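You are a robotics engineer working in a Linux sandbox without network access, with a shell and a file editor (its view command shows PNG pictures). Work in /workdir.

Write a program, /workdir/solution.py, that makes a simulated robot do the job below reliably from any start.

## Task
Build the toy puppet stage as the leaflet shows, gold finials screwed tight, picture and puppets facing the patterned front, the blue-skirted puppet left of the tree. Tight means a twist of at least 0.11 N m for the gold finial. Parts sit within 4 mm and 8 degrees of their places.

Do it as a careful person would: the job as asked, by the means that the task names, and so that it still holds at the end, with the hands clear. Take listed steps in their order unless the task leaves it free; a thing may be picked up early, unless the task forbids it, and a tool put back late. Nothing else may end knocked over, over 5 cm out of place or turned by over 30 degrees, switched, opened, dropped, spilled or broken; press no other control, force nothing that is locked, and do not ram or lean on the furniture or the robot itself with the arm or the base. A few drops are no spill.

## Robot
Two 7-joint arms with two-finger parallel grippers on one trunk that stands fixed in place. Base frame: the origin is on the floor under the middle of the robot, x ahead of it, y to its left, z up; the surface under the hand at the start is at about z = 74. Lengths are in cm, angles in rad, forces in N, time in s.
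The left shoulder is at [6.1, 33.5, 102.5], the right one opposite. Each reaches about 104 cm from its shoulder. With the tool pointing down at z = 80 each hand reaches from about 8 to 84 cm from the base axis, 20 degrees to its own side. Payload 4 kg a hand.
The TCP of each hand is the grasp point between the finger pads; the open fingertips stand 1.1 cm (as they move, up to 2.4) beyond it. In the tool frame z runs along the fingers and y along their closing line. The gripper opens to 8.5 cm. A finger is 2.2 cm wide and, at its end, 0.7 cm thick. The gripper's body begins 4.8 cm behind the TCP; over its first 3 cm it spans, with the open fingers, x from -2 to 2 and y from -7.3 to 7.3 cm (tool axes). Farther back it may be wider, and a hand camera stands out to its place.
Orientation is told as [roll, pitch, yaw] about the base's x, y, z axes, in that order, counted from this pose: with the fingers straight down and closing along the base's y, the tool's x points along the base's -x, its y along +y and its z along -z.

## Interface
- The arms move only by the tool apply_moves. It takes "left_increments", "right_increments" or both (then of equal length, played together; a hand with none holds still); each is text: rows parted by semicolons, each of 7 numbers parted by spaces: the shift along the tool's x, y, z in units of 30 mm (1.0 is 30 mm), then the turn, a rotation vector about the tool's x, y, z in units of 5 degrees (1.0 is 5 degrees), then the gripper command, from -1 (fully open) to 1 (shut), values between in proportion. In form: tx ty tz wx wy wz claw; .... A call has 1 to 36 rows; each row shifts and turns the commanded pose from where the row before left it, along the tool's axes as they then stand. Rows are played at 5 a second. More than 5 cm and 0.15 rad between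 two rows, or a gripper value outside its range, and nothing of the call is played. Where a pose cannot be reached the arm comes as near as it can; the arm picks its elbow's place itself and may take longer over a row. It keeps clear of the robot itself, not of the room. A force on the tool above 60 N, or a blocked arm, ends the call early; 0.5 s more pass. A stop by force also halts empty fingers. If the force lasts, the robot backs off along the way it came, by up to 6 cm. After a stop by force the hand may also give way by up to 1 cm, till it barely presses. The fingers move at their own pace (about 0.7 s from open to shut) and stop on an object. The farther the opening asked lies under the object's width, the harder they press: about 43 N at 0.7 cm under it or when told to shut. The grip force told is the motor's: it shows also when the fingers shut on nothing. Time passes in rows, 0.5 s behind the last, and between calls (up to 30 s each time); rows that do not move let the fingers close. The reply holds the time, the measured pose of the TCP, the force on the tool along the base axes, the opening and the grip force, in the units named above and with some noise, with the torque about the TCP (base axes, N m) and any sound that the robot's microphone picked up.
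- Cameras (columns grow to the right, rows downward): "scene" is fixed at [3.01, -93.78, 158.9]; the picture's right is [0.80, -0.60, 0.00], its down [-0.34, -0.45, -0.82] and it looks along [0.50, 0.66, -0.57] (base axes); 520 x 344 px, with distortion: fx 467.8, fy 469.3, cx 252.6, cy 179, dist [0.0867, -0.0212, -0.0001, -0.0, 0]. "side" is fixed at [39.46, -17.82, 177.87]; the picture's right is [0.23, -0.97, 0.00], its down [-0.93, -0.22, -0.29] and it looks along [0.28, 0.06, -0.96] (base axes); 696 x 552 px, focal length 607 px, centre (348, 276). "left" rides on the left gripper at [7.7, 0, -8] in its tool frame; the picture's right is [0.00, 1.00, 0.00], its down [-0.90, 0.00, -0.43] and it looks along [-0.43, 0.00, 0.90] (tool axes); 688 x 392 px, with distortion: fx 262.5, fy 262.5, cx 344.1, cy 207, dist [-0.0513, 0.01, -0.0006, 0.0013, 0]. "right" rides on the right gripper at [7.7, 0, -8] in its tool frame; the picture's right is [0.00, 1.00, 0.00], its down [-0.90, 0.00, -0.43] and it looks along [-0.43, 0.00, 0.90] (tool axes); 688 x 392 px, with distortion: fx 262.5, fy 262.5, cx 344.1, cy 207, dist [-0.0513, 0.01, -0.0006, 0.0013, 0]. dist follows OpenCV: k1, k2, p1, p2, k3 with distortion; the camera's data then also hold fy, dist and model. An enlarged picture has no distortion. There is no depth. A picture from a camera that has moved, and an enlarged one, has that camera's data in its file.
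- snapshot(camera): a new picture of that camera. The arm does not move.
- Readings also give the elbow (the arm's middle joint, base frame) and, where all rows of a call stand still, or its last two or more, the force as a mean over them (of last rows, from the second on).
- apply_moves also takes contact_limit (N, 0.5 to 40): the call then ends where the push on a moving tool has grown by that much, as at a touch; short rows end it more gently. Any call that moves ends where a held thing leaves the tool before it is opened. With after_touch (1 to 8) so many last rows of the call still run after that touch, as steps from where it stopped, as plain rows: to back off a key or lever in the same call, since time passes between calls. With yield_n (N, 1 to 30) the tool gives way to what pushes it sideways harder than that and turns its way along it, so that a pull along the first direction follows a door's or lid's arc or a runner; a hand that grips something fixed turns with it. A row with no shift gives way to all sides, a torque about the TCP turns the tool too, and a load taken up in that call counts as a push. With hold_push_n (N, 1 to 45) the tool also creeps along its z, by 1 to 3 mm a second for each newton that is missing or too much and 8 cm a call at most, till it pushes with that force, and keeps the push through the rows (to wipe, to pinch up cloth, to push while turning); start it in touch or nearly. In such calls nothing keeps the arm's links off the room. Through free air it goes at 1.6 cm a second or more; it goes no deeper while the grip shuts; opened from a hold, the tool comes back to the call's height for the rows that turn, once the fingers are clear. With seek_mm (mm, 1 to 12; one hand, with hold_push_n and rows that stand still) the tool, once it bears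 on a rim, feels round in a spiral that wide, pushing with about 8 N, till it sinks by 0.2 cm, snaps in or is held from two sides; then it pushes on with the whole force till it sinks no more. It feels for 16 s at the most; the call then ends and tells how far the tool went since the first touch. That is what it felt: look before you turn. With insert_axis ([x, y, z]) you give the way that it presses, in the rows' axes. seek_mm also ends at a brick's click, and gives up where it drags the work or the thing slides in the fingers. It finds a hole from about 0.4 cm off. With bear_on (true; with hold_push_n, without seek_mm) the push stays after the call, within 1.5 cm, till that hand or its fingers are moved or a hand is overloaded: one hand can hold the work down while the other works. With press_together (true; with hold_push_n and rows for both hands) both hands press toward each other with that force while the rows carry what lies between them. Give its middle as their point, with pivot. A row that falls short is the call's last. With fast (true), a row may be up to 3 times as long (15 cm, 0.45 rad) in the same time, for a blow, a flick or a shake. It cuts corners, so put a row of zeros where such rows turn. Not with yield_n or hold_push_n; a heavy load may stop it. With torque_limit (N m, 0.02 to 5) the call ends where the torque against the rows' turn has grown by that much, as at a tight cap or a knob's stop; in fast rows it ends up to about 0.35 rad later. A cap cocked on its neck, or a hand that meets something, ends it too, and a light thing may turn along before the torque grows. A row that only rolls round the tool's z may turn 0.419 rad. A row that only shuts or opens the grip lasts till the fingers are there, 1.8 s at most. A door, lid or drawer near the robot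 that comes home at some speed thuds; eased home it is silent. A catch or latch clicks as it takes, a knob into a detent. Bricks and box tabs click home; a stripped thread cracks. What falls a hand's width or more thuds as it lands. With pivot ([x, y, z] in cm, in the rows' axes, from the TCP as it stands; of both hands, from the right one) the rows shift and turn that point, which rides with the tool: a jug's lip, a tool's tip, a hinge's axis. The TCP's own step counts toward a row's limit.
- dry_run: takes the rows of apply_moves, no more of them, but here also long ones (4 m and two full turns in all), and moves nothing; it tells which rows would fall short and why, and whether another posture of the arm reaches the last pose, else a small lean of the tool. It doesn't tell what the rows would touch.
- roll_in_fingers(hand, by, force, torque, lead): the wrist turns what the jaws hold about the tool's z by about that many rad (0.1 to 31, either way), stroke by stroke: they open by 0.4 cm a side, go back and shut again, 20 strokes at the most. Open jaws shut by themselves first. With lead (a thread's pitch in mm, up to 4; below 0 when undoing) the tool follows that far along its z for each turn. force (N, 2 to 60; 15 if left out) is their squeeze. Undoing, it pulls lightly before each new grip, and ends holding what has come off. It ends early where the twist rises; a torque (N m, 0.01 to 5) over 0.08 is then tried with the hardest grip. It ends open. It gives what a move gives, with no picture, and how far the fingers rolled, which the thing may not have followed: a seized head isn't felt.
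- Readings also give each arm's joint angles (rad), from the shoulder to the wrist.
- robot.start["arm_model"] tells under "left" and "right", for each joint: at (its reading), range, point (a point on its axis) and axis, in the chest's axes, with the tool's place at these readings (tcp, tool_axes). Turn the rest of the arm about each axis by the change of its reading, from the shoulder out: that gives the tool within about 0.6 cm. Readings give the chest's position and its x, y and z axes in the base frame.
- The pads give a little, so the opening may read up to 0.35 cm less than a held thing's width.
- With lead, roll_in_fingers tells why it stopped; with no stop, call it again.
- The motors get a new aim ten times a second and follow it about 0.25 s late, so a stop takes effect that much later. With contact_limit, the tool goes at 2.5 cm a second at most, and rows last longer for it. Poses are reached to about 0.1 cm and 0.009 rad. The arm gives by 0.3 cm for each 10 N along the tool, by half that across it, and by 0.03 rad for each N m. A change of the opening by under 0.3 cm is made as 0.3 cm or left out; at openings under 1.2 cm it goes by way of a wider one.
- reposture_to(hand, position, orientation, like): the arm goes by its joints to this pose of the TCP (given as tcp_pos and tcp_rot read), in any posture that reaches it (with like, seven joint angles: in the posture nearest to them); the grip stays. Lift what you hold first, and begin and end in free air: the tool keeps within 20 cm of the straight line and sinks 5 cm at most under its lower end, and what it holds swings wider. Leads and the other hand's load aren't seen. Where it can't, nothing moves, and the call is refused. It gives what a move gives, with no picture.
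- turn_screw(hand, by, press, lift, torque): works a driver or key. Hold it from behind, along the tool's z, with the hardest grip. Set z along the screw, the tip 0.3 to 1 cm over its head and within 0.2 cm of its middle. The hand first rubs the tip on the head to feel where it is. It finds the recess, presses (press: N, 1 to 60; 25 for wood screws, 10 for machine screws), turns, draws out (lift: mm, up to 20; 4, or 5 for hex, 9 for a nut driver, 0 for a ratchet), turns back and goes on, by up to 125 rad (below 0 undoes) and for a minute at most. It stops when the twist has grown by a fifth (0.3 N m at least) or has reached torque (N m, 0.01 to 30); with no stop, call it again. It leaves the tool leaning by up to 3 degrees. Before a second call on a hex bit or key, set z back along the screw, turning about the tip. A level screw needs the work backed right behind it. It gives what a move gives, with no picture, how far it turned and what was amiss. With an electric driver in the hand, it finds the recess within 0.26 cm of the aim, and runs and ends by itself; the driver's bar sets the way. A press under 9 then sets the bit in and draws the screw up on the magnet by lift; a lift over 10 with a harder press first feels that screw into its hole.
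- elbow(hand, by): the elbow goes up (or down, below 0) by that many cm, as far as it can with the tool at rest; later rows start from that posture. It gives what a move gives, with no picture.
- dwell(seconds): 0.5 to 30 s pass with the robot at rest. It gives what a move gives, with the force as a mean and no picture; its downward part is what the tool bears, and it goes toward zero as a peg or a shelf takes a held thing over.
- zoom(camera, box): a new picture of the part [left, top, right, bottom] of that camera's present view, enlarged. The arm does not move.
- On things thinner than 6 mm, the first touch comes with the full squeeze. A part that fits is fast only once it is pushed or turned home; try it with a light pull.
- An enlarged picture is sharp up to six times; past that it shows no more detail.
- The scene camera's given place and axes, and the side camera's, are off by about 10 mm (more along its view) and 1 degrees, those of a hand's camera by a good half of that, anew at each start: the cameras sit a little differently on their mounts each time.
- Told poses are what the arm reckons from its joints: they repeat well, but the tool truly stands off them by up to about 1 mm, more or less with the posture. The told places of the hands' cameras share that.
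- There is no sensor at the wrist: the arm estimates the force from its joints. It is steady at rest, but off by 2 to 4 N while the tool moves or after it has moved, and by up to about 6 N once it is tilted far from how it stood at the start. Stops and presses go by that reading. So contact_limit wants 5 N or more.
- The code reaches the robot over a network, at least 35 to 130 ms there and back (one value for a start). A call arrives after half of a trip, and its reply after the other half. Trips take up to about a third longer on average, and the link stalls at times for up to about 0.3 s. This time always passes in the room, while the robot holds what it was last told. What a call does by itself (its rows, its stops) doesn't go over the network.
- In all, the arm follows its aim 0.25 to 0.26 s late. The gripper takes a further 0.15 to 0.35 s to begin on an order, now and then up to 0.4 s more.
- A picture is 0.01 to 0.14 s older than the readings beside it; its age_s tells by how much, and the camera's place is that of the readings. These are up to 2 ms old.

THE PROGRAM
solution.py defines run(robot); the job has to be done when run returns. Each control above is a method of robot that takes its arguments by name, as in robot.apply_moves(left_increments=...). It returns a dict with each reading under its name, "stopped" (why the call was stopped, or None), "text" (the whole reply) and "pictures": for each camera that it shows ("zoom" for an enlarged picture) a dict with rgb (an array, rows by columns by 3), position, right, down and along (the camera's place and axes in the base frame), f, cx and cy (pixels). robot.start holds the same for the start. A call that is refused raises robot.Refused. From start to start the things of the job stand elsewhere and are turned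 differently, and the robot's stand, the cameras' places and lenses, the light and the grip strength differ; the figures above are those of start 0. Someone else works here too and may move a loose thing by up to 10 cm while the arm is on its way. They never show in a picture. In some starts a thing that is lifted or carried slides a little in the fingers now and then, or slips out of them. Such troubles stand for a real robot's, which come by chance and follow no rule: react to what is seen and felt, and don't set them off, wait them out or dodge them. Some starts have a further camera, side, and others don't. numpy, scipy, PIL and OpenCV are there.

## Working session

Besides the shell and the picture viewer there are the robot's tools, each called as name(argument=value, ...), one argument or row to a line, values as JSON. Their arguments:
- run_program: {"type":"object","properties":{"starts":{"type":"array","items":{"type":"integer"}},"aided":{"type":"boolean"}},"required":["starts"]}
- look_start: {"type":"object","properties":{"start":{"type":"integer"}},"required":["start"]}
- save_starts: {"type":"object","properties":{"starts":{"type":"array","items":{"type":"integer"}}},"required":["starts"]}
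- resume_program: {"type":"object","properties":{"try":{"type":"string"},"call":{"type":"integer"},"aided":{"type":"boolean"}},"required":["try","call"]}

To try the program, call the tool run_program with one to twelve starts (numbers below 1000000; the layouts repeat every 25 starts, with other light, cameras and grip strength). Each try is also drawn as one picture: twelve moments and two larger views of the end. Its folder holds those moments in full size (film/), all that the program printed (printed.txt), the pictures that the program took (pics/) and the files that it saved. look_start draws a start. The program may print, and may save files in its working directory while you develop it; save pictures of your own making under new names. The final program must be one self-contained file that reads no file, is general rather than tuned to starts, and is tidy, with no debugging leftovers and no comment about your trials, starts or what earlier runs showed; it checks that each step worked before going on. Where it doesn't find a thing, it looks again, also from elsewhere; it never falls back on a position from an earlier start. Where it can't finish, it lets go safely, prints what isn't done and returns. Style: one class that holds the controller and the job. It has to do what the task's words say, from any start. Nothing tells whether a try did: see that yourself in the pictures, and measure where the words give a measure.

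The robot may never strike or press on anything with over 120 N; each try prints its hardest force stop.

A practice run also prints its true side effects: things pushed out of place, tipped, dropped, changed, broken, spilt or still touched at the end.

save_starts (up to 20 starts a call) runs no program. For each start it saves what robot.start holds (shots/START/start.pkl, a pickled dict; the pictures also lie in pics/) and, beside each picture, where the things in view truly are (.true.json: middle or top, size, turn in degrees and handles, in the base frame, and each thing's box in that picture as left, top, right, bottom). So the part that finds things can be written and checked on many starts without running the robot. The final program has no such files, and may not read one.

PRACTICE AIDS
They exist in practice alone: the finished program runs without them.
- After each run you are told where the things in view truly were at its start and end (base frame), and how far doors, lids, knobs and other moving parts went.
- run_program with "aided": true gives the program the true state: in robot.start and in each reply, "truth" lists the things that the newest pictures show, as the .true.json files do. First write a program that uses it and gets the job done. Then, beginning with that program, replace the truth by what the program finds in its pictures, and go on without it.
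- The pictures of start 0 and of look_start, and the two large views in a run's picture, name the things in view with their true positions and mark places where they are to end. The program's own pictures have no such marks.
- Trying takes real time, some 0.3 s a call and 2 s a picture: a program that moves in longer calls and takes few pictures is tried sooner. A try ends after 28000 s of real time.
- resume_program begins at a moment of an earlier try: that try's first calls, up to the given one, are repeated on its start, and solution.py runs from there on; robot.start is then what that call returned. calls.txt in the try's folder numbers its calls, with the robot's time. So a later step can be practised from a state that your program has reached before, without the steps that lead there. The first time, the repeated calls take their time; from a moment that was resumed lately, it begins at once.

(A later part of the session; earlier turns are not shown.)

```bash
cd /workdir/work; sed -n 731,1100p src/f_job.py
```

```text
    def meeting_cost(self, hand, tool, part):
        """What it costs a hand to come straight up to a pose in free air; infinite if it cannot."""
        arm, path = self.arms[hand], line(tool, tool @ pose(-13 * Z))
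        wrists = wrist_of(arm, np.array([tool, path[-1]]))
        spans = norm(wrists, axis=1)
        if spans.min() < 32 or spans.max() > arm.reach - 3 or wrists[:, 0].min() < 8:
            return np.inf
        joints = easiest(arm, path[-1])
        trail = None if joints is None else follow(arm, joints, [*path[::-1], tool])
        balls = carried(hand_balls(WIDEST)[::3], [tool, path[-1]])
        if trail is None or clearance(balls, self.known(part) + self.room).min() < 3:
            return np.inf
        return strain(arm, trail).max()

    def meetings(self, giver, part, grip):
        """Poses of a hand in which the other can take a part from it, with what each costs."""
        goals = []
        for rotation in Rotation.from_quat(self.dice.normal(size=(1500, 4))).as_matrix():
            frame = pose(self.dice.uniform(*MEETING_SPACE), rotation) @ pose(-part.form.middle)
            tools = {giver: frame @ inv(part.in_hand), OTHER[giver]: frame @ grip.pose}
            if tools["left"][1, 2] < tools["right"][1, 2] - 0.6:
                cost = sum(self.meeting_cost(hand, tool, part) for hand, tool in tools.items())
                if cost < np.inf:
                    goals.append((3 * cost, tools[giver]))
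        return goals

    def hand_over(self, giver, part):
        """Passes a part to the other hand, in a grip that suits its place. Gives that hand."""
        taker, first = OTHER[giver], part.grip
        grip = takeover(inv(part.in_hand), first.width, self.placing_grips(taker, part))[1]
        if grip is None:
            raise RuntimeError(f"the {taker} hand has no room to take the {part.name} over")
        self.park(taker)
        self.travel(giver, self.meetings(giver, part, grip))
        self.grasp(taker, part, grip, np.eye(4))
        self.release(giver, first)
        return taker

    # ------------------------------------------------------------------------------ placing

    def junctions(self, part):
        """For each tip, two rings of six marks round it and one round its mouth."""
        ring = lathe([(0.7, 0)], count=6)
        return [np.vstack([tip + ring + 0.3 * Z, tip + ring + 1.6 * Z, mouth + ring])
                for tip, mouth in zip(place(part.pose, part.use.tips), self.mouths(part))]

    def junction_photos(self, hand, part):
        eye, views = self.camera(hand)[:3, 3], []
        balls = np.vstack([self.robot_balls(side) for side in HANDS])
        lens = Record(pose=self.camera(hand), cover=np.full((392, 688), np.inf),
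                      **vars(self.lenses[hand]))
        for k, marks in enumerate(self.junctions(part)):
            if (norm(eye - marks[0]) < 62 and pixels(lens, marks)[2].all()
                    and self.visible(eye, marks, balls) > 0.3):
                views.append(self.photo(hand, np.vstack([marks, marks[-6:] - 1.5 * Z])))
                views[-1].junction, views[-1].sight = k, unit(eye - marks.mean(0))
        return views

    def sightings(self, hand, part, tip):
        """Pictures of a whole part, and close ones of where it goes in.

        If a tip is given, the other hand moves until that tip was seen from two sides.
        """
        observer, corners = OTHER[hand], self.corners(part)
        corners = np.vstack([corners + 1.5 * Z, corners - 3 * Z])
        wholes, details = [self.photo(hand, corners)], self.junction_photos(hand, part)
        for moves_left in (0,) if tip is None else (3, 2, 1, 0):
            more = self.junction_photos(observer, part)
            if more or tip is None:
                wholes.append(self.photo(observer, corners))
            details += more
            sights = [view.sight for view in details if view.junction == tip]
            if (not moves_left or len(wholes) > 1 and doubt(sights) < CROSSED
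                    or not self.watch(observer, self.junctions(part)[tip], sights, len(wholes) == 1)):
                break
        return wholes, details

    def stage_freedoms(self, part, afresh):
        """How the stage may have shifted, and within it the parts that take another."""
        floor = self.parts["floor"]
        group = [item for item in (self.tidy(floor) if afresh else self.group(floor))
                 if item is not part]
        freedoms = [(group, floor.pose, np.multiply(RESTING, 3 if afresh else 1))]
        for support in group:
            if support.name in part.supports and support is not floor:
                riders = [item for item in group
                          if len(part.supports) == 1 and support.name in item.supports]
                freedoms.append(([support, *riders], support.pose, SWAYING))
        return freedoms

    def held_freedoms(self, hand, part, share):
        """How a held part may have shifted between the pads, and rolled if it is round."""
        freedoms = [([part], self.tool(hand) @ pose(Z), np.multiply(PINCHED, share))]
        if FALLEN[part.kind].round and part.use.twins == 1:
            freedoms.append(([part], part.pose, np.multiply(ROLLING, share)))
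        return freedoms

    def follow_slide(self, hand, part, views):
        """Finds a held part anew if it has slid or swung between the pads."""
        tool, parts = self.tool(hand), self.known()
        pad, closing = tool @ pose(Z), tool[:3, 1]
        best = trial(part, part.pose, (pad, PINCHED), views, parts, (0.6, 0.3))
        for swing, shift in ((0.3, 2.4), (1.0, 3.6)):
            frames = [about(pad[:3, 3], angle * closing) @ part.pose for angle in spaced(swing, 0.1)]
            shifts = grid(spaced(shift, 0.3), [0], spaced(shift, 0.3)) @ tool[:3, :3].T
            slid = trial(part, match(part.form, views, frames, shifts, closing)[1], (pad, PINCHED),
                         views, parts, (0.6, 0.3))
            if slid.score > best.score + 0.15:
                best, part.pose = slid, slid.pose
            if best.fit > 0.45:
                return

    def measure(self, hand, part, tip=None):
        """Measures a held part against what it goes into; afresh and closely at a given tip."""
        wholes, details = self.sightings(hand, part, tip)
        tool, afresh = self.tool(hand), tip is not None
        if afresh:
            askew = turn_of(inv(tool) @ part.pose @ part.grip.pose) * (1, 0, 1)
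            square = about(place(part.pose, part.form.middle), -tool[:3, :3] @ askew) @ part.pose
            part.pose = facing_as(square, part.pose) if FALLEN[part.kind].round else square
        self.follow_slide(hand, part, wholes)
        freedoms = self.stage_freedoms(part, afresh)
        fit(self.held_freedoms(hand, part, 1 if afresh else 0.3) + freedoms, wholes + details,
            self.known(), (0.6, 0.3, 0.12) if afresh else (0.3, 0.12))
        part.in_hand = inv(tool) @ part.pose
        if part.fit < 0.25:
            raise RuntimeError(f"the {part.name} could not be made out in the fingers")
        if borne_out(freedoms[0][0]) < 0.3:
            raise RuntimeError("the stage is not where it was")

    def sunk(self, part):
        """How far each tip stands under its mouth; far below zero if it is beside it."""
        offsets = self.mouths(part) - place(part.pose, part.use.tips)
        return np.where(norm(offsets[:, :2], axis=1) < 0.8, offsets[:, 2], -np.inf)

    def poise(self, hand, part, k, offset):
        """Holds one tip of a part just over its mouth. Of two, that on the hand's side leads."""
        tips, goal = part.use.tips, self.entry(part, part.spin)
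        if len(tips) == 2:
            goal = goal @ pose(rotation=turn(-SIDE[hand] * LEAD / np.ptp(tips[:, 1]) * X))
        point = self.mouths(part)[k] + offset
        goal = shifted(goal, point - place(goal, tips[k])) @ inv(part.in_hand)
        rise = (point - place(part.pose, tips[k]))[2]
        if rise > 0.15:
            self.slide(hand, within_reach(self.arms[hand], shifted(self.tool(hand), rise * Z)), 0.3)
        if apart(self.tool(hand), goal)[0] > 1.5:
            hover = self.parts["floor"].pose[:3, :3] @ part.use.hover
            self.slide(hand, shifted(goal, hover - offset), 0.5)
            self.feel(hand, goal)
        return goal, point

    def enter(self, hand, part):
        """Brings each tip of a held part into its mouth, one after the other."""
        tips = range(len(part.use.tips))[::SIDE[hand]]
        self.measure(hand, part, tips[0])
        for k in tips:
            for offset in TRIAL_OFFSETS:
                if self.sunk(part)[k] > 0.25:
                    break
                self.slide(hand, self.poise(hand, part, k, 0.4 * Z)[0], 0.3)
                self.measure(hand, part, k)
                offset = self.parts["floor"].pose[:3, :3] @ offset
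                self.settle(hand, *self.poise(hand, part, k, 0.3 * Z + offset))
                self.feel(hand, shifted(self.tool(hand), -0.8 * Z), 0.12)
                self.measure(hand, part)
            if self.sunk(part)[k] < 0.25:
                raise RuntimeError(f"the {part.name} would not go in")

    def lower(self, hand, part):
        """Levels a part that has entered and lowers it home."""
        home = part.use.depth - part.use.short
        for _ in range(3):
            entry = self.entry(part, part.spin)
            sunk = entry[2, 3] - part.pose[2, 3]
            for depth in np.r_[np.arange(sunk + 0.3, home - 1, 4.0), max(home - 0.4, sunk)]:
                self.feel(hand, shifted(entry, -depth * Z) @ inv(part.in_hand), 0.35)
            self.feel(hand, shifted(self.tool(hand), -0.6 * Z), 0.12)
            self.measure(hand, part)
            if self.sunk(part).min() > home - 0.25:
                return
        raise RuntimeError(f"the {part.name} would not go home")

    def release(self, hand, grip):
        self.held[hand] = None
        self.set_jaws(hand, grip.width + 2 * SMALL_GAP)
        far, near = self.approach(hand, self.tool(hand), grip)
        self.play(hand, line(self.tool(hand), near, 0.8) + line(near, far))

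    def check(self, hand, part, short=0.0):
        """Makes sure that a part which has been let go sits in its place, or `short` above it."""
        floor = self.parts["floor"]
        for tip in (None, 0):
            wholes, details = self.sightings(hand, part, tip)
            freedoms = self.stage_freedoms(part, tip is not None)
            fit([([part], part.pose, LOOSE), *freedoms], wholes + details, self.known())
            seat = floor.pose @ part.seat
            if part.use.twins > 2:
                part.pose = facing_as(part.pose, seat)
            if (part.fit > 0.25 and apart(part.pose, seat)[1] < 0.12
                    and self.sunk(part).min() > part.use.depth - short - 0.25):
                part.base, floor.packings[0][part.name] = "floor", shifted(part.seat, short * Z)
                return
        raise RuntimeError(f"the {part.name} does not sit in its place")

    # ----------------------------------------------------------------------------- screwing

    def choose_stroke(self, part, frame):
        """The hand, grip and longest run of stances in which a finial can be turned clockwise."""
        others, options = self.known(part) + self.room, []
        for count in (31, 21, 16, 11, 6):
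            for hand, grip, first in itertools.product(HANDS, part.use.grips, np.arange(12) * 0.26):
                stances = np.array([pose(angle * PITCH / (2 * np.pi) * Z, turn((first + angle) * Z))
                                    for angle in -STROKE_STEP * np.arange(count)])
                arm, tools = self.arms[hand], frame @ stances @ grip.pose
                if norm(wrist_of(arm, tools), axis=1).max() > arm.reach - 1:
                    continue
                joints = easiest(arm, tools[count // 2])
                trails = [] if joints is None else [
                    follow(arm, joints, half) for half in (tools[count // 2::-1], tools[count // 2:])]
                if trails and all(trail is not None for trail in trails):
                    options.append((strain(arm, np.vstack(trails)).max() + grip.cost / 2,
                                    hand, grip, stances))
            for cost, hand, grip, stances in sorted(options, key=lambda option: option[0]):
                balls = carried(hand_balls(grip.width + 2 * grip.gap), frame @ stances @ grip.pose)
                if cost < 4 and clearance(balls, others).min() > 0.15:
                    return hand, grip, stances
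            options.clear()
        raise RuntimeError(f"neither hand can turn the {part.name}")

    def stroke(self, hand, part, squeeze, tools):
        """Grips a finial, turns it through some poses, lets go and turns back."""
        width = part.use.grips[0].width
        self.settle(hand, tools[0], part.pose[:3, 3], 0.07)
        self.set_jaws(hand, width - squeeze)
        if self.state[hand + "_opening"] < width - 0.25:
            raise RuntimeError(f"the {part.name} is not between the fingers")
        self.play(hand, tools[1:])
        self.set_jaws(hand, width + 1.0)
        self.play(hand, tools[apart(np.array(tools), self.tool(hand))[1].argmin()::-1])

    def flutes(self, hand, part):
        """Measures a finial between the open fingers. Gives the ripple of its flutes."""
        view = self.photo(hand, self.corners(part))
        fit([([part], part.pose, CENTRING)], [view], self.known())
        if part.fit < 0.3:
            raise RuntimeError(f"the {part.name} is not between the fingers")
        return fluting(view, part)

    def screw(self, part):
        """Turns a finial down its thread in a light grip, in short strokes toward the end, until its
        flutes no longer follow the fingers. A little turn in a firm grip then adds to that twist."""
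        floor, period = self.parts["floor"], 2 * np.pi / FLUTES
        hand, grip, stances = self.choose_stroke(part, upright(floor.pose @ part.seat))
        part.pose = facing_as(part.pose, floor.pose @ part.seat)
        self.reach_for(hand, part, grip, stances[0], part.pose @ stances @ grip.pose)
        part.pose = upright(part.pose)
        ripple = self.flutes(hand, part)
        for _ in range(int(1.3 * THREAD / (SHORT_STROKE * STROKE_STEP))):
            steps = int(np.clip((THREAD - part.turned) / STROKE_STEP, SHORT_STROKE, len(stances) - 1))
            angle = steps * STROKE_STEP
            self.stroke(hand, part, LIGHT, list(part.pose @ stances[:steps + 1] @ grip.pose))
            part.turned += angle
            part.pose = shifted(part.pose, -angle * PITCH / (2 * np.pi) * Z * (part.turned < THREAD))
            floor.packings[0][part.name] = shifted(
                part.seat, max(1 - part.turned / THREAD, 0) * part.use.short * Z)
            before, ripple = ripple, self.flutes(hand, part)
            lag = (angle - np.angle(np.vdot(before, ripple)) / FLUTES + 0.1) % period - 0.1
            part.turned -= lag
            if lag > 0.2 and part.turned > THREAD:
                steps = SHORT_STROKE - (part.turned > THREAD + 0.55)
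                self.stroke(hand, part, FIRM, list(part.pose @ stances[:steps + 1] @ grip.pose))
                self.release(hand, grip)
                return self.check(hand, part)
            if lag > 0.2:
                part.turned = THREAD + 0.1
        raise RuntimeError(f"the {part.name} does not get tight")

    # ------------------------------------------------------------------------------ the job

    def install(self, part):
        self.need(self.parts["floor"], part)
        if part.base != "floor":
            hand, places = self.holding(part) or self.pick(part), self.place_stances(part)
            if part.fallen and self.cheapest(hand, part, part.grip, places, SMALL_GAP)[0] > AWKWARD + 1:
                hand = self.hand_over(hand, part)
            part.spin = (self.cheapest(hand, part, part.grip, places, SMALL_GAP)[1] or places[0]).spin
            self.travel(hand, [(0, self.hover(part, part.spin) @ inv(part.in_hand))])
            self.enter(hand, part)
            self.lower(hand, part)
            self.release(hand, part.grip)
            self.check(hand, part, part.use.short)
            part.turned = 0.0
        if part.kind == "finial":
            self.screw(part)
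        part.done = True

    def inspect(self):
        """Looks at the finished stage once more, and closely at any part that seems amiss."""
        floor = self.parts["floor"]
        self.need(floor)
        views = self.overlook()
        self.tidy(floor)
        self.confirm(floor, views)
        self.need(floor)
        for part in self.group(floor):
            if part is not floor and borne_out([part]) < 0.35:
                part.done = False
                self.check("left", part)
                part.done = True

    def retreat(self, hand):
        """Draws a hand back from its work: an empty one along its fingers, a full one upward."""
        arm, part, tool = self.arms[hand], self.held[hand], self.tool(hand)
        if part:
            self.slide(hand, within_reach(arm, shifted(tool, self.lift_of(part))))
            self.park(hand)
        elif self.jaws[hand] < WIDEST:
            self.set_jaws(hand, max(self.jaws[hand], self.state[hand + "_opening"] + SMALL_GAP))
            self.feel(hand, within_reach(arm, tool @ pose(-8 * Z)))

    def recover(self):
        """Clears the hands, looks over the table and searches for whatever has moved."""
        for hand in HANDS:
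            self.retreat(hand)
        views = self.overlook()
        for part in self.known():
            if not part.base and part.pose is not None and not self.holding(part):
                self.confirm(part, views)
        self.find([part for part in self.missing() if not part.use], self.search)
        self.find([part for part in self.missing() if part.use], self.rummage)

    def persist(self, step, *arguments):
        """Tries a step until it works. Tells whether it did."""
        for attempt in range(ATTEMPTS):
            try:
                if attempt:
                    self.recover()
                step(*arguments)
                return True
            except (RuntimeError, self.robot.Refused) as trouble:
                print(trouble)
        return False

    def withdraw(self, hand):
        """Puts back what a hand still holds, and takes the hand away."""
        part = self.held[hand]
        self.retreat(hand)
        if part:
            goal = part.haunts[0] @ inv(part.in_hand)
            self.travel(hand, [(0, shifted(goal, 3.5 * Z))])
            self.feel(hand, shifted(goal, -0.5 * Z), 0.2)
            self.release(hand, part.grip)
        self.park(hand)

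    def build(self):
        parts = [self.parts[name] for name, *_ in STEPS]
        if self.persist(self.survey) and all(self.persist(self.install, part) for part in parts):
            self.persist(self.inspect)
        for hand in sorted(HANDS, key=lambda hand: self.held[hand] is not None):
            self.persist(self.withdraw, hand)
        undone = [part.name for part in parts if not part.done]
        print("Not done: " + ", ".join(undone) if undone else "The stage is built.")


def run(robot):
    StageBuilder(robot).build()
```

```bash
cd /workdir/work; cat devrun.py droptest.py off.py t.py; cat ../solution.py; cat full_wrapper.py; cat mk.sh
```

```text
"""development wrapper: logs, overlays, truth comparison, checkpoints"""
import os
os.environ['OMP_NUM_THREADS']=os.environ['OPENBLAS_NUM_THREADS']='1'
import sys,time,pickle,traceback,functools
import stage
from off import *
cv2.setNumThreads(1)
LOG=open('log.txt','w'); B=None; OVERLAY=True; _fit=stage.fit
def rel(T):
    f=B.parts['floor'].pose; T=T if f is None else inv(f)@T
    return '%s %s'%(T[:3,3].round(2),np.degrees(turn_of(T)).round(1))
def vs_truth(p):
    if not B.truth or p.pose is None: return ''
    c=place(p.pose,p.form.middle); best=None
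    for t in B.truth:
        if KIND.get(t['name'],[0])[0]==p.kind:
            d=c-np.array(t['centre'])
            if best is None or norm(d)<norm(best[0]): best=d,t
    if not best: return ' (no truth)'
    d,t=best; return ' err %s yaw %.0f tilt %.0f/%s'%(d.round(2),(np.degrees(heading(p.pose))-t['yaw']-90+90)%180-90,np.degrees(np.arccos(min(1,p.pose[2,2]))),t['tilt'])
def fit(freedoms,views,parts,*a,**k):
    if traceback.extract_stack()[-2].name=='trial': return _fit(freedoms,views,parts,*a,**k)
    before={p.name:p.pose.copy() for g,_,_ in freedoms for p in g}; who=traceback.extract_stack()[-2].name; heads=[]
    rec=dict(who=who,views=[v.n for v in views],freedoms=[([p.name for p in g],f.copy(),np.array(sp)) for g,f,sp in freedoms],poses={p.name:p.pose.copy() for p in parts},kinds={p.name:p.kind for p in parts},args=a[:1],truth=B.truth,tools={h:B.tool(h) for h in HANDS})
    r=_fit(freedoms,views,parts,*a,**k)
    rec['after']={p.name:p.pose.copy() for p in parts}; pickle.dump(rec,open('views/f%03d_%s.pkl'%(B.n,who),'wb'))
    for g,_,_ in freedoms:
        p=g[0] if len(g)==1 else next((q for q in g if q.base is None),g[0])
        if p not in heads: heads.append(p)
    for p in heads:
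        m=p.form.middle; B.say('fit/%s %s: fit %.2f seen %.0f moved %s %s%s'%(who,p.name,p.fit,p.seen,(place(p.pose,m)-place(before[p.name],m)).round(2),np.degrees(turn_of(p.pose@inv(before[p.name]))).round(1),vs_truth(p)))
    if OVERLAY:
        ims=[]
        for v in views:
            v.rgb=np.uint8(np.clip(v.image*B.grey[v.hand],0,255)); ims.append(draw(v,[p for p in parts if in_view(p,v)],parts)); del v.rgb
        H=max(i.shape[0] for i in ims); W=max(i.shape[1] for i in ims); ims=[np.pad(i,((0,H-i.shape[0]),(0,W-i.shape[1]),(0,0))) for i in ims]; cols=2 if len(ims)<5 else 3
        while len(ims)%cols and len(ims)>1: ims.append(ims[0]*0)
        cv2.imwrite('o%03d_%s_%s.jpg'%(B.n,who,heads[0].name.replace(' ','_')),np.vstack([np.hstack(ims[i:i+cols]) for i in range(0,len(ims),cols)]),[1,85])
    return r
stage.fit=fit
_trial=stage.trial
def trial(part,frame,*a):
    g=_trial(part,frame,*a); who=traceback.extract_stack()[-2].name
    if who=='examine': B.trials.append(g)
    elif who!='guesses':
        m=part.form.middle; B.say('trial/%s %s %.2f fit %.2f at %s %s'%(who,part.name,g.score,g.fit,(place(g.pose,m)-place(part.pose,m)).round(2),np.degrees(turn_of(g.pose@inv(part.pose))).round(0)))
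    return g
stage.trial=trial
class Stop(BaseException): pass
class Dev(StageBuilder):
    n=0; truth=None; depth=0; STOP=None; VERB=True
    def say(s,*a): print('%3d %6.1f %s'%(s.n,s.state['time'],' '*s.depth),*a,flush=True,file=LOG)
    def call(s,control,**k):
        s.n+=1
        try: return super().call(control,**k)
        finally:
            r=s.state
            if r.get('truth'): s.truth=r['truth']['things'] if isinstance(r['truth'],dict) else r['truth']
            if r.get('truth') and control=='zoom':
                kinds=[p.kind for p in s.held.values() if p]; vars(s).setdefault('places',{}); first=s.n<50
                for t in s.truth:
                    old=s.places.setdefault(t['name'],[])
                    if KIND.get(t['name'],[0])[0] not in kinds and all(norm(np.subtract(t['centre'],c))>.45 for c in old):
                        old.append(t['centre'])
                        if not first: s.say('TRUTH',t['name'],t['centre'],t.get('yaw'),t.get('tilt'))
            extra=[l for l in r['text'].split('\n') if l and not l.startswith(('left','right','chest','time','truth','picture')) and 'picture' not in l]
            if control!='zoom' and (r['stopped'] or extra): s.say('  >',control,(r['stopped'] or '').split(';')[0].replace('the force on the tool changed by as much as was asked','touch'),extra if not r['stopped'] else [e for e in extra if r['stopped'] not in e],*[(h,r[h+'_ft_force']) for h in HANDS if h+'_increments' in k])
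    def photo(s,hand,*a):
        v=super().photo(hand,*a); v.n=s.n; os.makedirs('views',exist_ok=True)
        pickle.dump(dict(hand=hand,pose=v.pose,f=v.f,cx=v.cx,cy=v.cy,cover=np.float16(v.cover[2::5,2::5]),grey=s.grey[hand],jpg=cv2.imencode('.jpg',np.uint8(np.clip(v.image*s.grey[hand]+.5,0,255)),[1,97,7,0x111111])[1]),open('views/%03d.pkl'%s.n,'wb')); return v
    def drive(s,hand,route):
        p=s.held[hand]; drops=vars(s).setdefault('drops',{})
        if not p or p.name not in drops: return super().drive(hand,route)
        k=drops.pop(p.name); poses=route.poses[:k+5]; steps=[inv(a)@b for a,b in zip([s.tool(hand),*poses],poses)]; op=1-2*(p.grip.width+1)/WIDEST
        rows=[' '.join('%.5f'%v for v in(*T[:3,3]/3,*np.degrees(turn_of(T))/5,op if k<=i<k+3 else 1)) for i,T in enumerate(steps)]+['0 0 0 0 0 0 1']*3
        s.say('DROP',p.name,'at row',k); s.call('apply_moves',**{hand+'_increments':';'.join(rows)}); s.say('still held'); return False
    def save(s,tag):
        d={k:v for k,v in vars(s).items() if k not in('robot','missing')}; d['state']={k:v for k,v in s.state.items() if k!='pictures'}
        pickle.dump(d,open('c%03d_%s.pkl'%(s.n,tag.replace(' ','_')),'wb'))
def traced(name,after=None,save=False):
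    f=getattr(StageBuilder,name,None)
    if f is None: return
    def g(s,*a,**k):
        tag=' '.join(x if isinstance(x,str) else x.name for x in a if isinstance(x,str) or hasattr(x,'name'))
        if save:
            s.save(name+'_'+tag)
            if s.STOP==name+' '+tag: raise Stop()
        if not after: s.say(name,tag)
        s.depth+=1
        try: r=f(s,*a,**k)
        finally: s.depth-=1
        if after: s.say(name,tag,after(s,r,*a))
        return r
    setattr(Dev,name,g)
def tips(s,r,hand,part,*a):
    F=s.parts['floor'].pose[:3,:3]; return 'tips-mouths %s part %s force %s'%(((place(part.pose,part.use.tips)-s.mouths(part))@F).round(2).tolist(),rel(part.pose),s.state[hand+'_ft_force'])
for n in('install','screw','recover','inspect'): traced(n,save=True)
for n in('enter','lower','release','park','unwind','find','pick','withdraw','retreat','search','forget','rummage','hand_over','close_views'): traced(n)
traced('measure',tips)
traced('choose_grip',lambda s,r,p,*a:'%s cost %.1f at %s z %s x %s'%(r.hand,r.cost,r.grip.pose[:3,3].round(1),r.grip.pose[:3,2].round(2),r.grip.pose[:3,0].round(1)))
traced('set_jaws',lambda s,r,h,o:'%.2f -> %.2f %s'%(o,s.state[h+'_opening'],s.state[h+'_ft_force']))
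traced('watch',lambda s,r,h,spots,*a:(lambda d:'%s az %.0f el %.0f d %.0f'%(r,np.degrees(np.arctan2(d[1],d[0])),np.degrees(np.arcsin(d[2]/norm(d))),norm(d)))(s.camera(h)[:3,3]-spots.mean(0)))
traced('stroke',lambda s,r,h,p,sq,tools:'sq %.2f angle %.0f force %s'%(sq,np.degrees((len(tools)-1)*STROKE_STEP),s.state[h+'_ft_force']))
def flute_note(s,r,h,p):
    old=vars(s).get('ripple'); s.ripple=r; t=[t for t in s.truth or [] if t['name']=='gold finial' and norm(np.subtract(t['centre'],p.pose[:3,3]))<3]
    return 'turned %.0f'%np.degrees(p.turned-THREAD)+('' if old is None else ' phase %.1f coh %.2f'%(np.degrees(np.angle(np.vdot(old,r)))/FLUTES,abs(np.vdot(old,r))/norm(old)/norm(r)))+''.join(' TRUE z %.1f yaw %s'%(u['centre'][2],u['yaw']) for u in t)
traced('flutes',flute_note)
def note(*a):
    e=sys.exc_info()[1]
    if e is not None: B.say('TROUBLE',e,'<'.join(f.name for f in traceback.extract_tb(e.__traceback__)[::-1] if f.name!='g'))
    else: B.say('PRINT',*a)
    print(B.n,*a)
stage.print=note
traced('choose_stroke',lambda s,r,p,*a:'%s n %d z %s'%(r[0],len(r[2]),r[1].pose[:3,2].round(2)))
traced('guesses',lambda s,r,p,*a:' | '.join('%.2f %.2f (%.1f %.1f %.0f)'%(g.score,g.fit,*g.pose[:2,3],np.degrees(heading(g.pose))) for g in r))
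traced('check',lambda s,r,h,p,*a:'sunk %s'%s.sunk(p).round(2)+'off %s'%(lambda D:(D[:3,3].round(2),np.degrees(turn_of(D)).round(1)))(inv(s.parts['floor'].pose@p.seat)@p.pose).__repr__())
_ex=StageBuilder.examine
def examine(s,part,frame):
    s.trials=[]; n0=s.n; s.save('examine_'+part.name); s.depth+=1
    try: _ex(s,part,frame)
    finally: s.depth-=1
    G=sorted(s.trials,key=lambda g:-(g.fit-.45)*g.seen); D=[]; s.trials=[]
    for x in G:
        if all(apart(x.pose,y.pose)[1]>.5 if part.kind!='finial' else x.pose[:3,2]@y.pose[:3,2]<.9 for y in D): D.append(x)
    s.say('examine',part.name,'views %d-%d'%(n0+1,s.n),'n',len(G),'FOUND' if part.pose is not None else 'no',vs_truth(part),' | '.join('%.1f %.2f %.2f t%.0f'%((x.fit-.45)*x.seen,x.fit,x.score,np.degrees(np.arccos(np.clip(x.pose[2,2],-1,1)))) for x in D[:3]))
    pickle.dump(dict(frame=frame,views=s.last_views,pose=part.pose,truth=s.truth,best=G[0].pose),open('views/e%03d.pkl'%n0,'wb'))
Dev.examine=examine
_cv=Dev.close_views
def close_views(s,*a):
    V=_cv(s,*a); s.last_views=[v.n for v in V]; return V
Dev.close_views=close_views
traced('choose_takeover',None) if False else None
def start(robot,checkpoint=None,stop=None,cls=Dev):
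    global B
    if checkpoint:
        import glob
        B=cls.__new__(cls); vars(B).update(pickle.load(open(glob.glob('/workdir/runs/'+checkpoint+'*')[0],'rb'))); B.robot=robot; B.state=robot.start; B.depth=0; B.dice=np.random.default_rng(0)
        for p in B.parts.values(): p.form=SHAPES[p.kind]; p.use=HANDLING.get(p.kind)
    else: B=cls(robot)
    B.STOP=stop; return B
def guarded(f,*a):
    t=time.time()
    try: f(*a)
    except Stop: B.say('stop')
    except Exception as e: traceback.print_exc(file=LOG); print(B.n,repr(e))
    import resource
    B.say('end: cpu %.0f s, real %.0f s, mem %d MB'%(time.process_time(),time.time()-t,resource.getrusage(0).ru_maxrss/1024))
from devrun import *
def droptest(robot,checkpoint,name,row,stop=None):
    b=start(robot,checkpoint=checkpoint,stop=stop); b.drops={name:row}; p=b.parts[name]
    def go():
        ok=b.persist(b.install,p); b.say('RESULT',ok); print('RESULT',ok)
    guarded(go)
def ticket(tag):
    for k in range(99):
        try: os.makedirs('/tmp/tickets/%s/%d'%(tag,k)); return k
        except FileExistsError: pass
class NoScrew(Dev):
    def screw(s,part): pass
import devrun; devrun.NoScrew=NoScrew
def scenario(robot,tag,plans):
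    k=ticket(tag); names,drops=plans[k%len(plans)]; b=start(robot,cls=NoScrew); rng=np.random.default_rng(k+len(tag)*100)
    b.drops={n:int(rng.integers(2,6)) for n in drops}; b.say('SCENARIO',k,b.drops)
    def go():
        if not b.persist(b.survey): return
        for n in names:
            p=b.parts[n]; need=list(p.supports)+(['gable'] if p.kind=='finial' else [])
            if all(q=='floor' or b.parts[q].done for q in need):
                ok=b.persist(b.install,p); b.say('RESULT',n,ok); print('RESULT',n,ok)
                if not ok:
                    for h in HANDS: b.persist(b.withdraw,h)
                    p.kind0=p.pose
                    if p.pose is None: b.missing=lambda old=b.missing,p=p:[q for q in old() if q is not p]
    guarded(go)
ALL=[n for n,*_ in STEPS]; EARLY=ALL[:6]; LATE=ALL[:4]+ALL[6:]
"""offline helpers"""
import pickle,json,time,sys
from stage import *
np.set_printoptions(precision=3,suppress=True,linewidth=160)
KIND={'stage floor':('floor',1.2),'grooved stage post':('post',-8.05),'black trestle':('trestle',-1.25),'painted backdrop':('backdrop',-7.4),'carved gable':('gable',-2.7),'green banana trunk':('trunk',0),'blue-skirted little puppet':('blue puppet',-3.5),'red-faced little puppet':('red puppet',-3.5),'leaf-shaped tree':('tree',-3.8),'gold finial':('finial',-1.45),'figure holder':('figure holder',1.1),'post holder':('post holder',1.1)}
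def true_parts(things):
    out=[]
    for t in things:
        if t['name'] in KIND:
            k,dz=KIND[t['name']]; T=pose(np.array(t['centre'])+dz*Z,turn(np.radians(t['yaw']+90)*Z))
            if k=='post': T=T@pose((0,0,0),turn(np.pi*Z))
            if k in('finial','gable'): T[2,3]=t['foot_top_z'][0]
            if k in('post','trestle'): T[2,3]=t['foot_top_z'][0]+1.7
            out.append(Record(name=k,kind=k,form=SHAPES[k],pose=T,fit=0,tilt=t['tilt']))
    return out
def layout(s):
    import glob
    seen=[];
    for f in glob.glob('/workdir/shots/%d/pics/*.true.json'%(s%25)):
        for t in json.load(open(f))['things']:
            if not any(t['name']==u['name'] and t['centre']==u['centre'] for u in seen): seen.append(t)
    P=true_parts(seen); by=lambda k:[p for p in P if p.kind==k]
    if not by('post holder'):
        T=by('trestle')[0].pose.copy(); T[:3,3]=np.mean([p.pose[:3,3] for p in by('post')+by('trestle')],0); P.append(Record(name='post holder',kind='post holder',form=SHAPES['post holder'],pose=T,fit=0))
    if not by('figure holder'):
        T=by('backdrop')[0].pose@pose((-6,0,1.8)); P.append(Record(name='figure holder',kind='figure holder',form=SHAPES['figure holder'],pose=T,fit=0))
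    return sorted(P,key=lambda p:(list(SHAPES).index(p.kind),p.pose[1,3]))
def mkview(p,hand,grey=None,opening=(8.5,8.5),delta=None):
    rgb=p['rgb']
    if 'dist' in p: rgb=cv2.undistort(rgb,np.array([[p['f'],0,p['cx']],[0,p['f'],p['cy']],[0,0,1]]),np.array(p['dist']))
    R=Rotation.from_matrix(np.c_[p['right'],p['down'],p['along']]).as_matrix()
    v=Record(hand=hand,pose=pose(p['position'],R),f=p['f'],cx=p['cx'],cy=p['cy'],maps=None,rgb=rgb)
    if delta is not None: v.pose=v.pose@nudge(delta)
    balls=[]
    for h,w in zip(HANDS,opening):
        b=hand_balls(w); b[:,:3]=place(pose(*p['tcp'][h]),b[:,:3]); balls.append(b)
    v.cover=robot_cover(v,np.vstack(balls),rgb.shape[:2])
    if grey is None:
        r,c,s=pixels(v,grid(np.arange(52,80,1),np.arange(-50,35,1),[74])); px=rgb[r[s],c[s]].astype(float)
        sat=np.ptp(np.log(px+10),axis=1); grey=np.median(px[sat<np.median(sat)],0)
    v.grey=grey; v.image=(rgb/grey).astype(np.float32); return v
def draw(v,parts,allparts=None,scale=1,cover=False):
    im=cv2.resize(v.rgb[...,::-1],None,fx=scale,fy=scale,interpolation=cv2.INTER_CUBIC)
    if cover:
        m=cv2.resize(np.isfinite(v.cover).astype(np.uint8),None,fx=scale,fy=scale); cv2.drawContours(im,cv2.findContours(m,cv2.RETR_LIST,cv2.CHAIN_APPROX_NONE)[0],-1,(255,0,255),1)
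    for p in parts:
        l=outline(p,v,allparts or parts); c,r,_=project(v,l.points)
        for a,b in zip(c,r): cv2.circle(im,(int(((a+.5)*scale-.5)*16),int(((b+.5)*scale-.5)*16)),14,(255,255,0),-1,cv2.LINE_AA,4)
    return im[::-1,::-1].copy() if v.pose[2,1]>0 or (abs(v.pose[2,1])<.3 and v.pose[0,1]>0) else im
def sheet(ims,cols,out='m.png'):
    H=max(i.shape[0] for i in ims); W=max(i.shape[1] for i in ims); ims=[np.pad(i,((0,H-i.shape[0]),(0,W-i.shape[1]),(0,0))) for i in ims]
    while len(ims)%cols: ims.append(ims[0]*0)
    cv2.imwrite('/workdir/work/'+out,np.vstack([np.hstack(ims[i:i+cols]) for i in range(0,len(ims),cols)]))
L=lambda f:pickle.load(open('/workdir/runs/'+f+'.pkl','rb'))
import glob
def ckpt(name):
    return Record(**pickle.load(open(sorted(glob.glob('/workdir/runs/'+name+'*'))[0],'rb')))
def loadview(run,n):
    v=Record(**pickle.load(open('/workdir/runs/%s/views/%03d.pkl'%(run,n),'rb')),maps=None); v.rgb=cv2.imdecode(v.jpg,1)
    v.cover=cv2.resize(np.float32(v.cover),v.rgb.shape[1::-1],interpolation=cv2.INTER_NEAREST); v.image=np.float32(v.rgb/v.grey); return v
import os

def loadfit(run,n,after=False):
    r=Record(**pickle.load(open(sorted(glob.glob('/workdir/runs/%s/views/f%03d_*'%(run,n)))[0],'rb')))
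    r.P={k:Record(name=k,kind=r.kinds[k],form=SHAPES[r.kinds[k]],pose=(r.after if after else r.poses)[k].copy(),fit=0,seen=0) for k in r.poses}
    r.V=[loadview(run,k) for k in r.views]; r.F=[([r.P[k] for k in g],f,sp) for g,f,sp in r.freedoms]; r.parts=list(r.P.values()); return r
from off import *
import sys
def builder(name):
    B=StageBuilder.__new__(StageBuilder); vars(B).update(vars(ckpt(name)))
    for p in B.parts.values(): p.form=SHAPES[p.kind]; p.use=HANDLING.get(p.kind)
    B.dice=np.random.default_rng(0)
    return B
if __name__=='__main__':
  for c in ('030_start10/c784_rec','030_start17/c674_rec'):
    B=builder(c); p=B.parts['trunk']; h='right'
    goal=B.hover(p,p.spin)@inv(p.in_hand); print(goal, B.joints(h), easiest(B.arms[h],goal), norm(wrist_of(B.arms[h],goal)))
    balls=carried(B.load_balls(h),goal)
    for o in B.known(p)+B.room: print(getattr(o,'name','room'),clearance(balls,[o]),end='; ')
    print([ (round(c,1),len(w)) for c,w in B.ways(h,goal)][:5])
    print(B.mouths(p),B.parts['floor'].pose[:3,3])
import sys; sys.path.insert(0,'/workdir/work')
from droptest import *
def run(robot):
    scenario(robot,'a',[(EARLY,['right post','gable','left finial','right finial']),
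        (LATE,['right trestle','trunk','tree','blue puppet']),
        (LATE,['left trestle','trunk','red puppet','blue puppet']),
        (EARLY,['left post','gable','left finial','right finial']),
        (LATE,['right trestle','left trestle','tree','red puppet']),
        (LATE,['gable','trunk','tree','red puppet'])])
import sys; sys.path.insert(0,'/workdir/work')
from devrun import *
def run(robot):
    b=start(robot)
    guarded(b.build)
#!/bin/sh
cd /workdir/work; python - <<'PY'
import glob
open('stage.py','w').write('\n\n'.join(open(f).read().strip('\n')+'\n' for f in sorted(glob.glob('src/*.py'))).replace('\n\n\n    # ----','\n\n    # ----'))
PY
```

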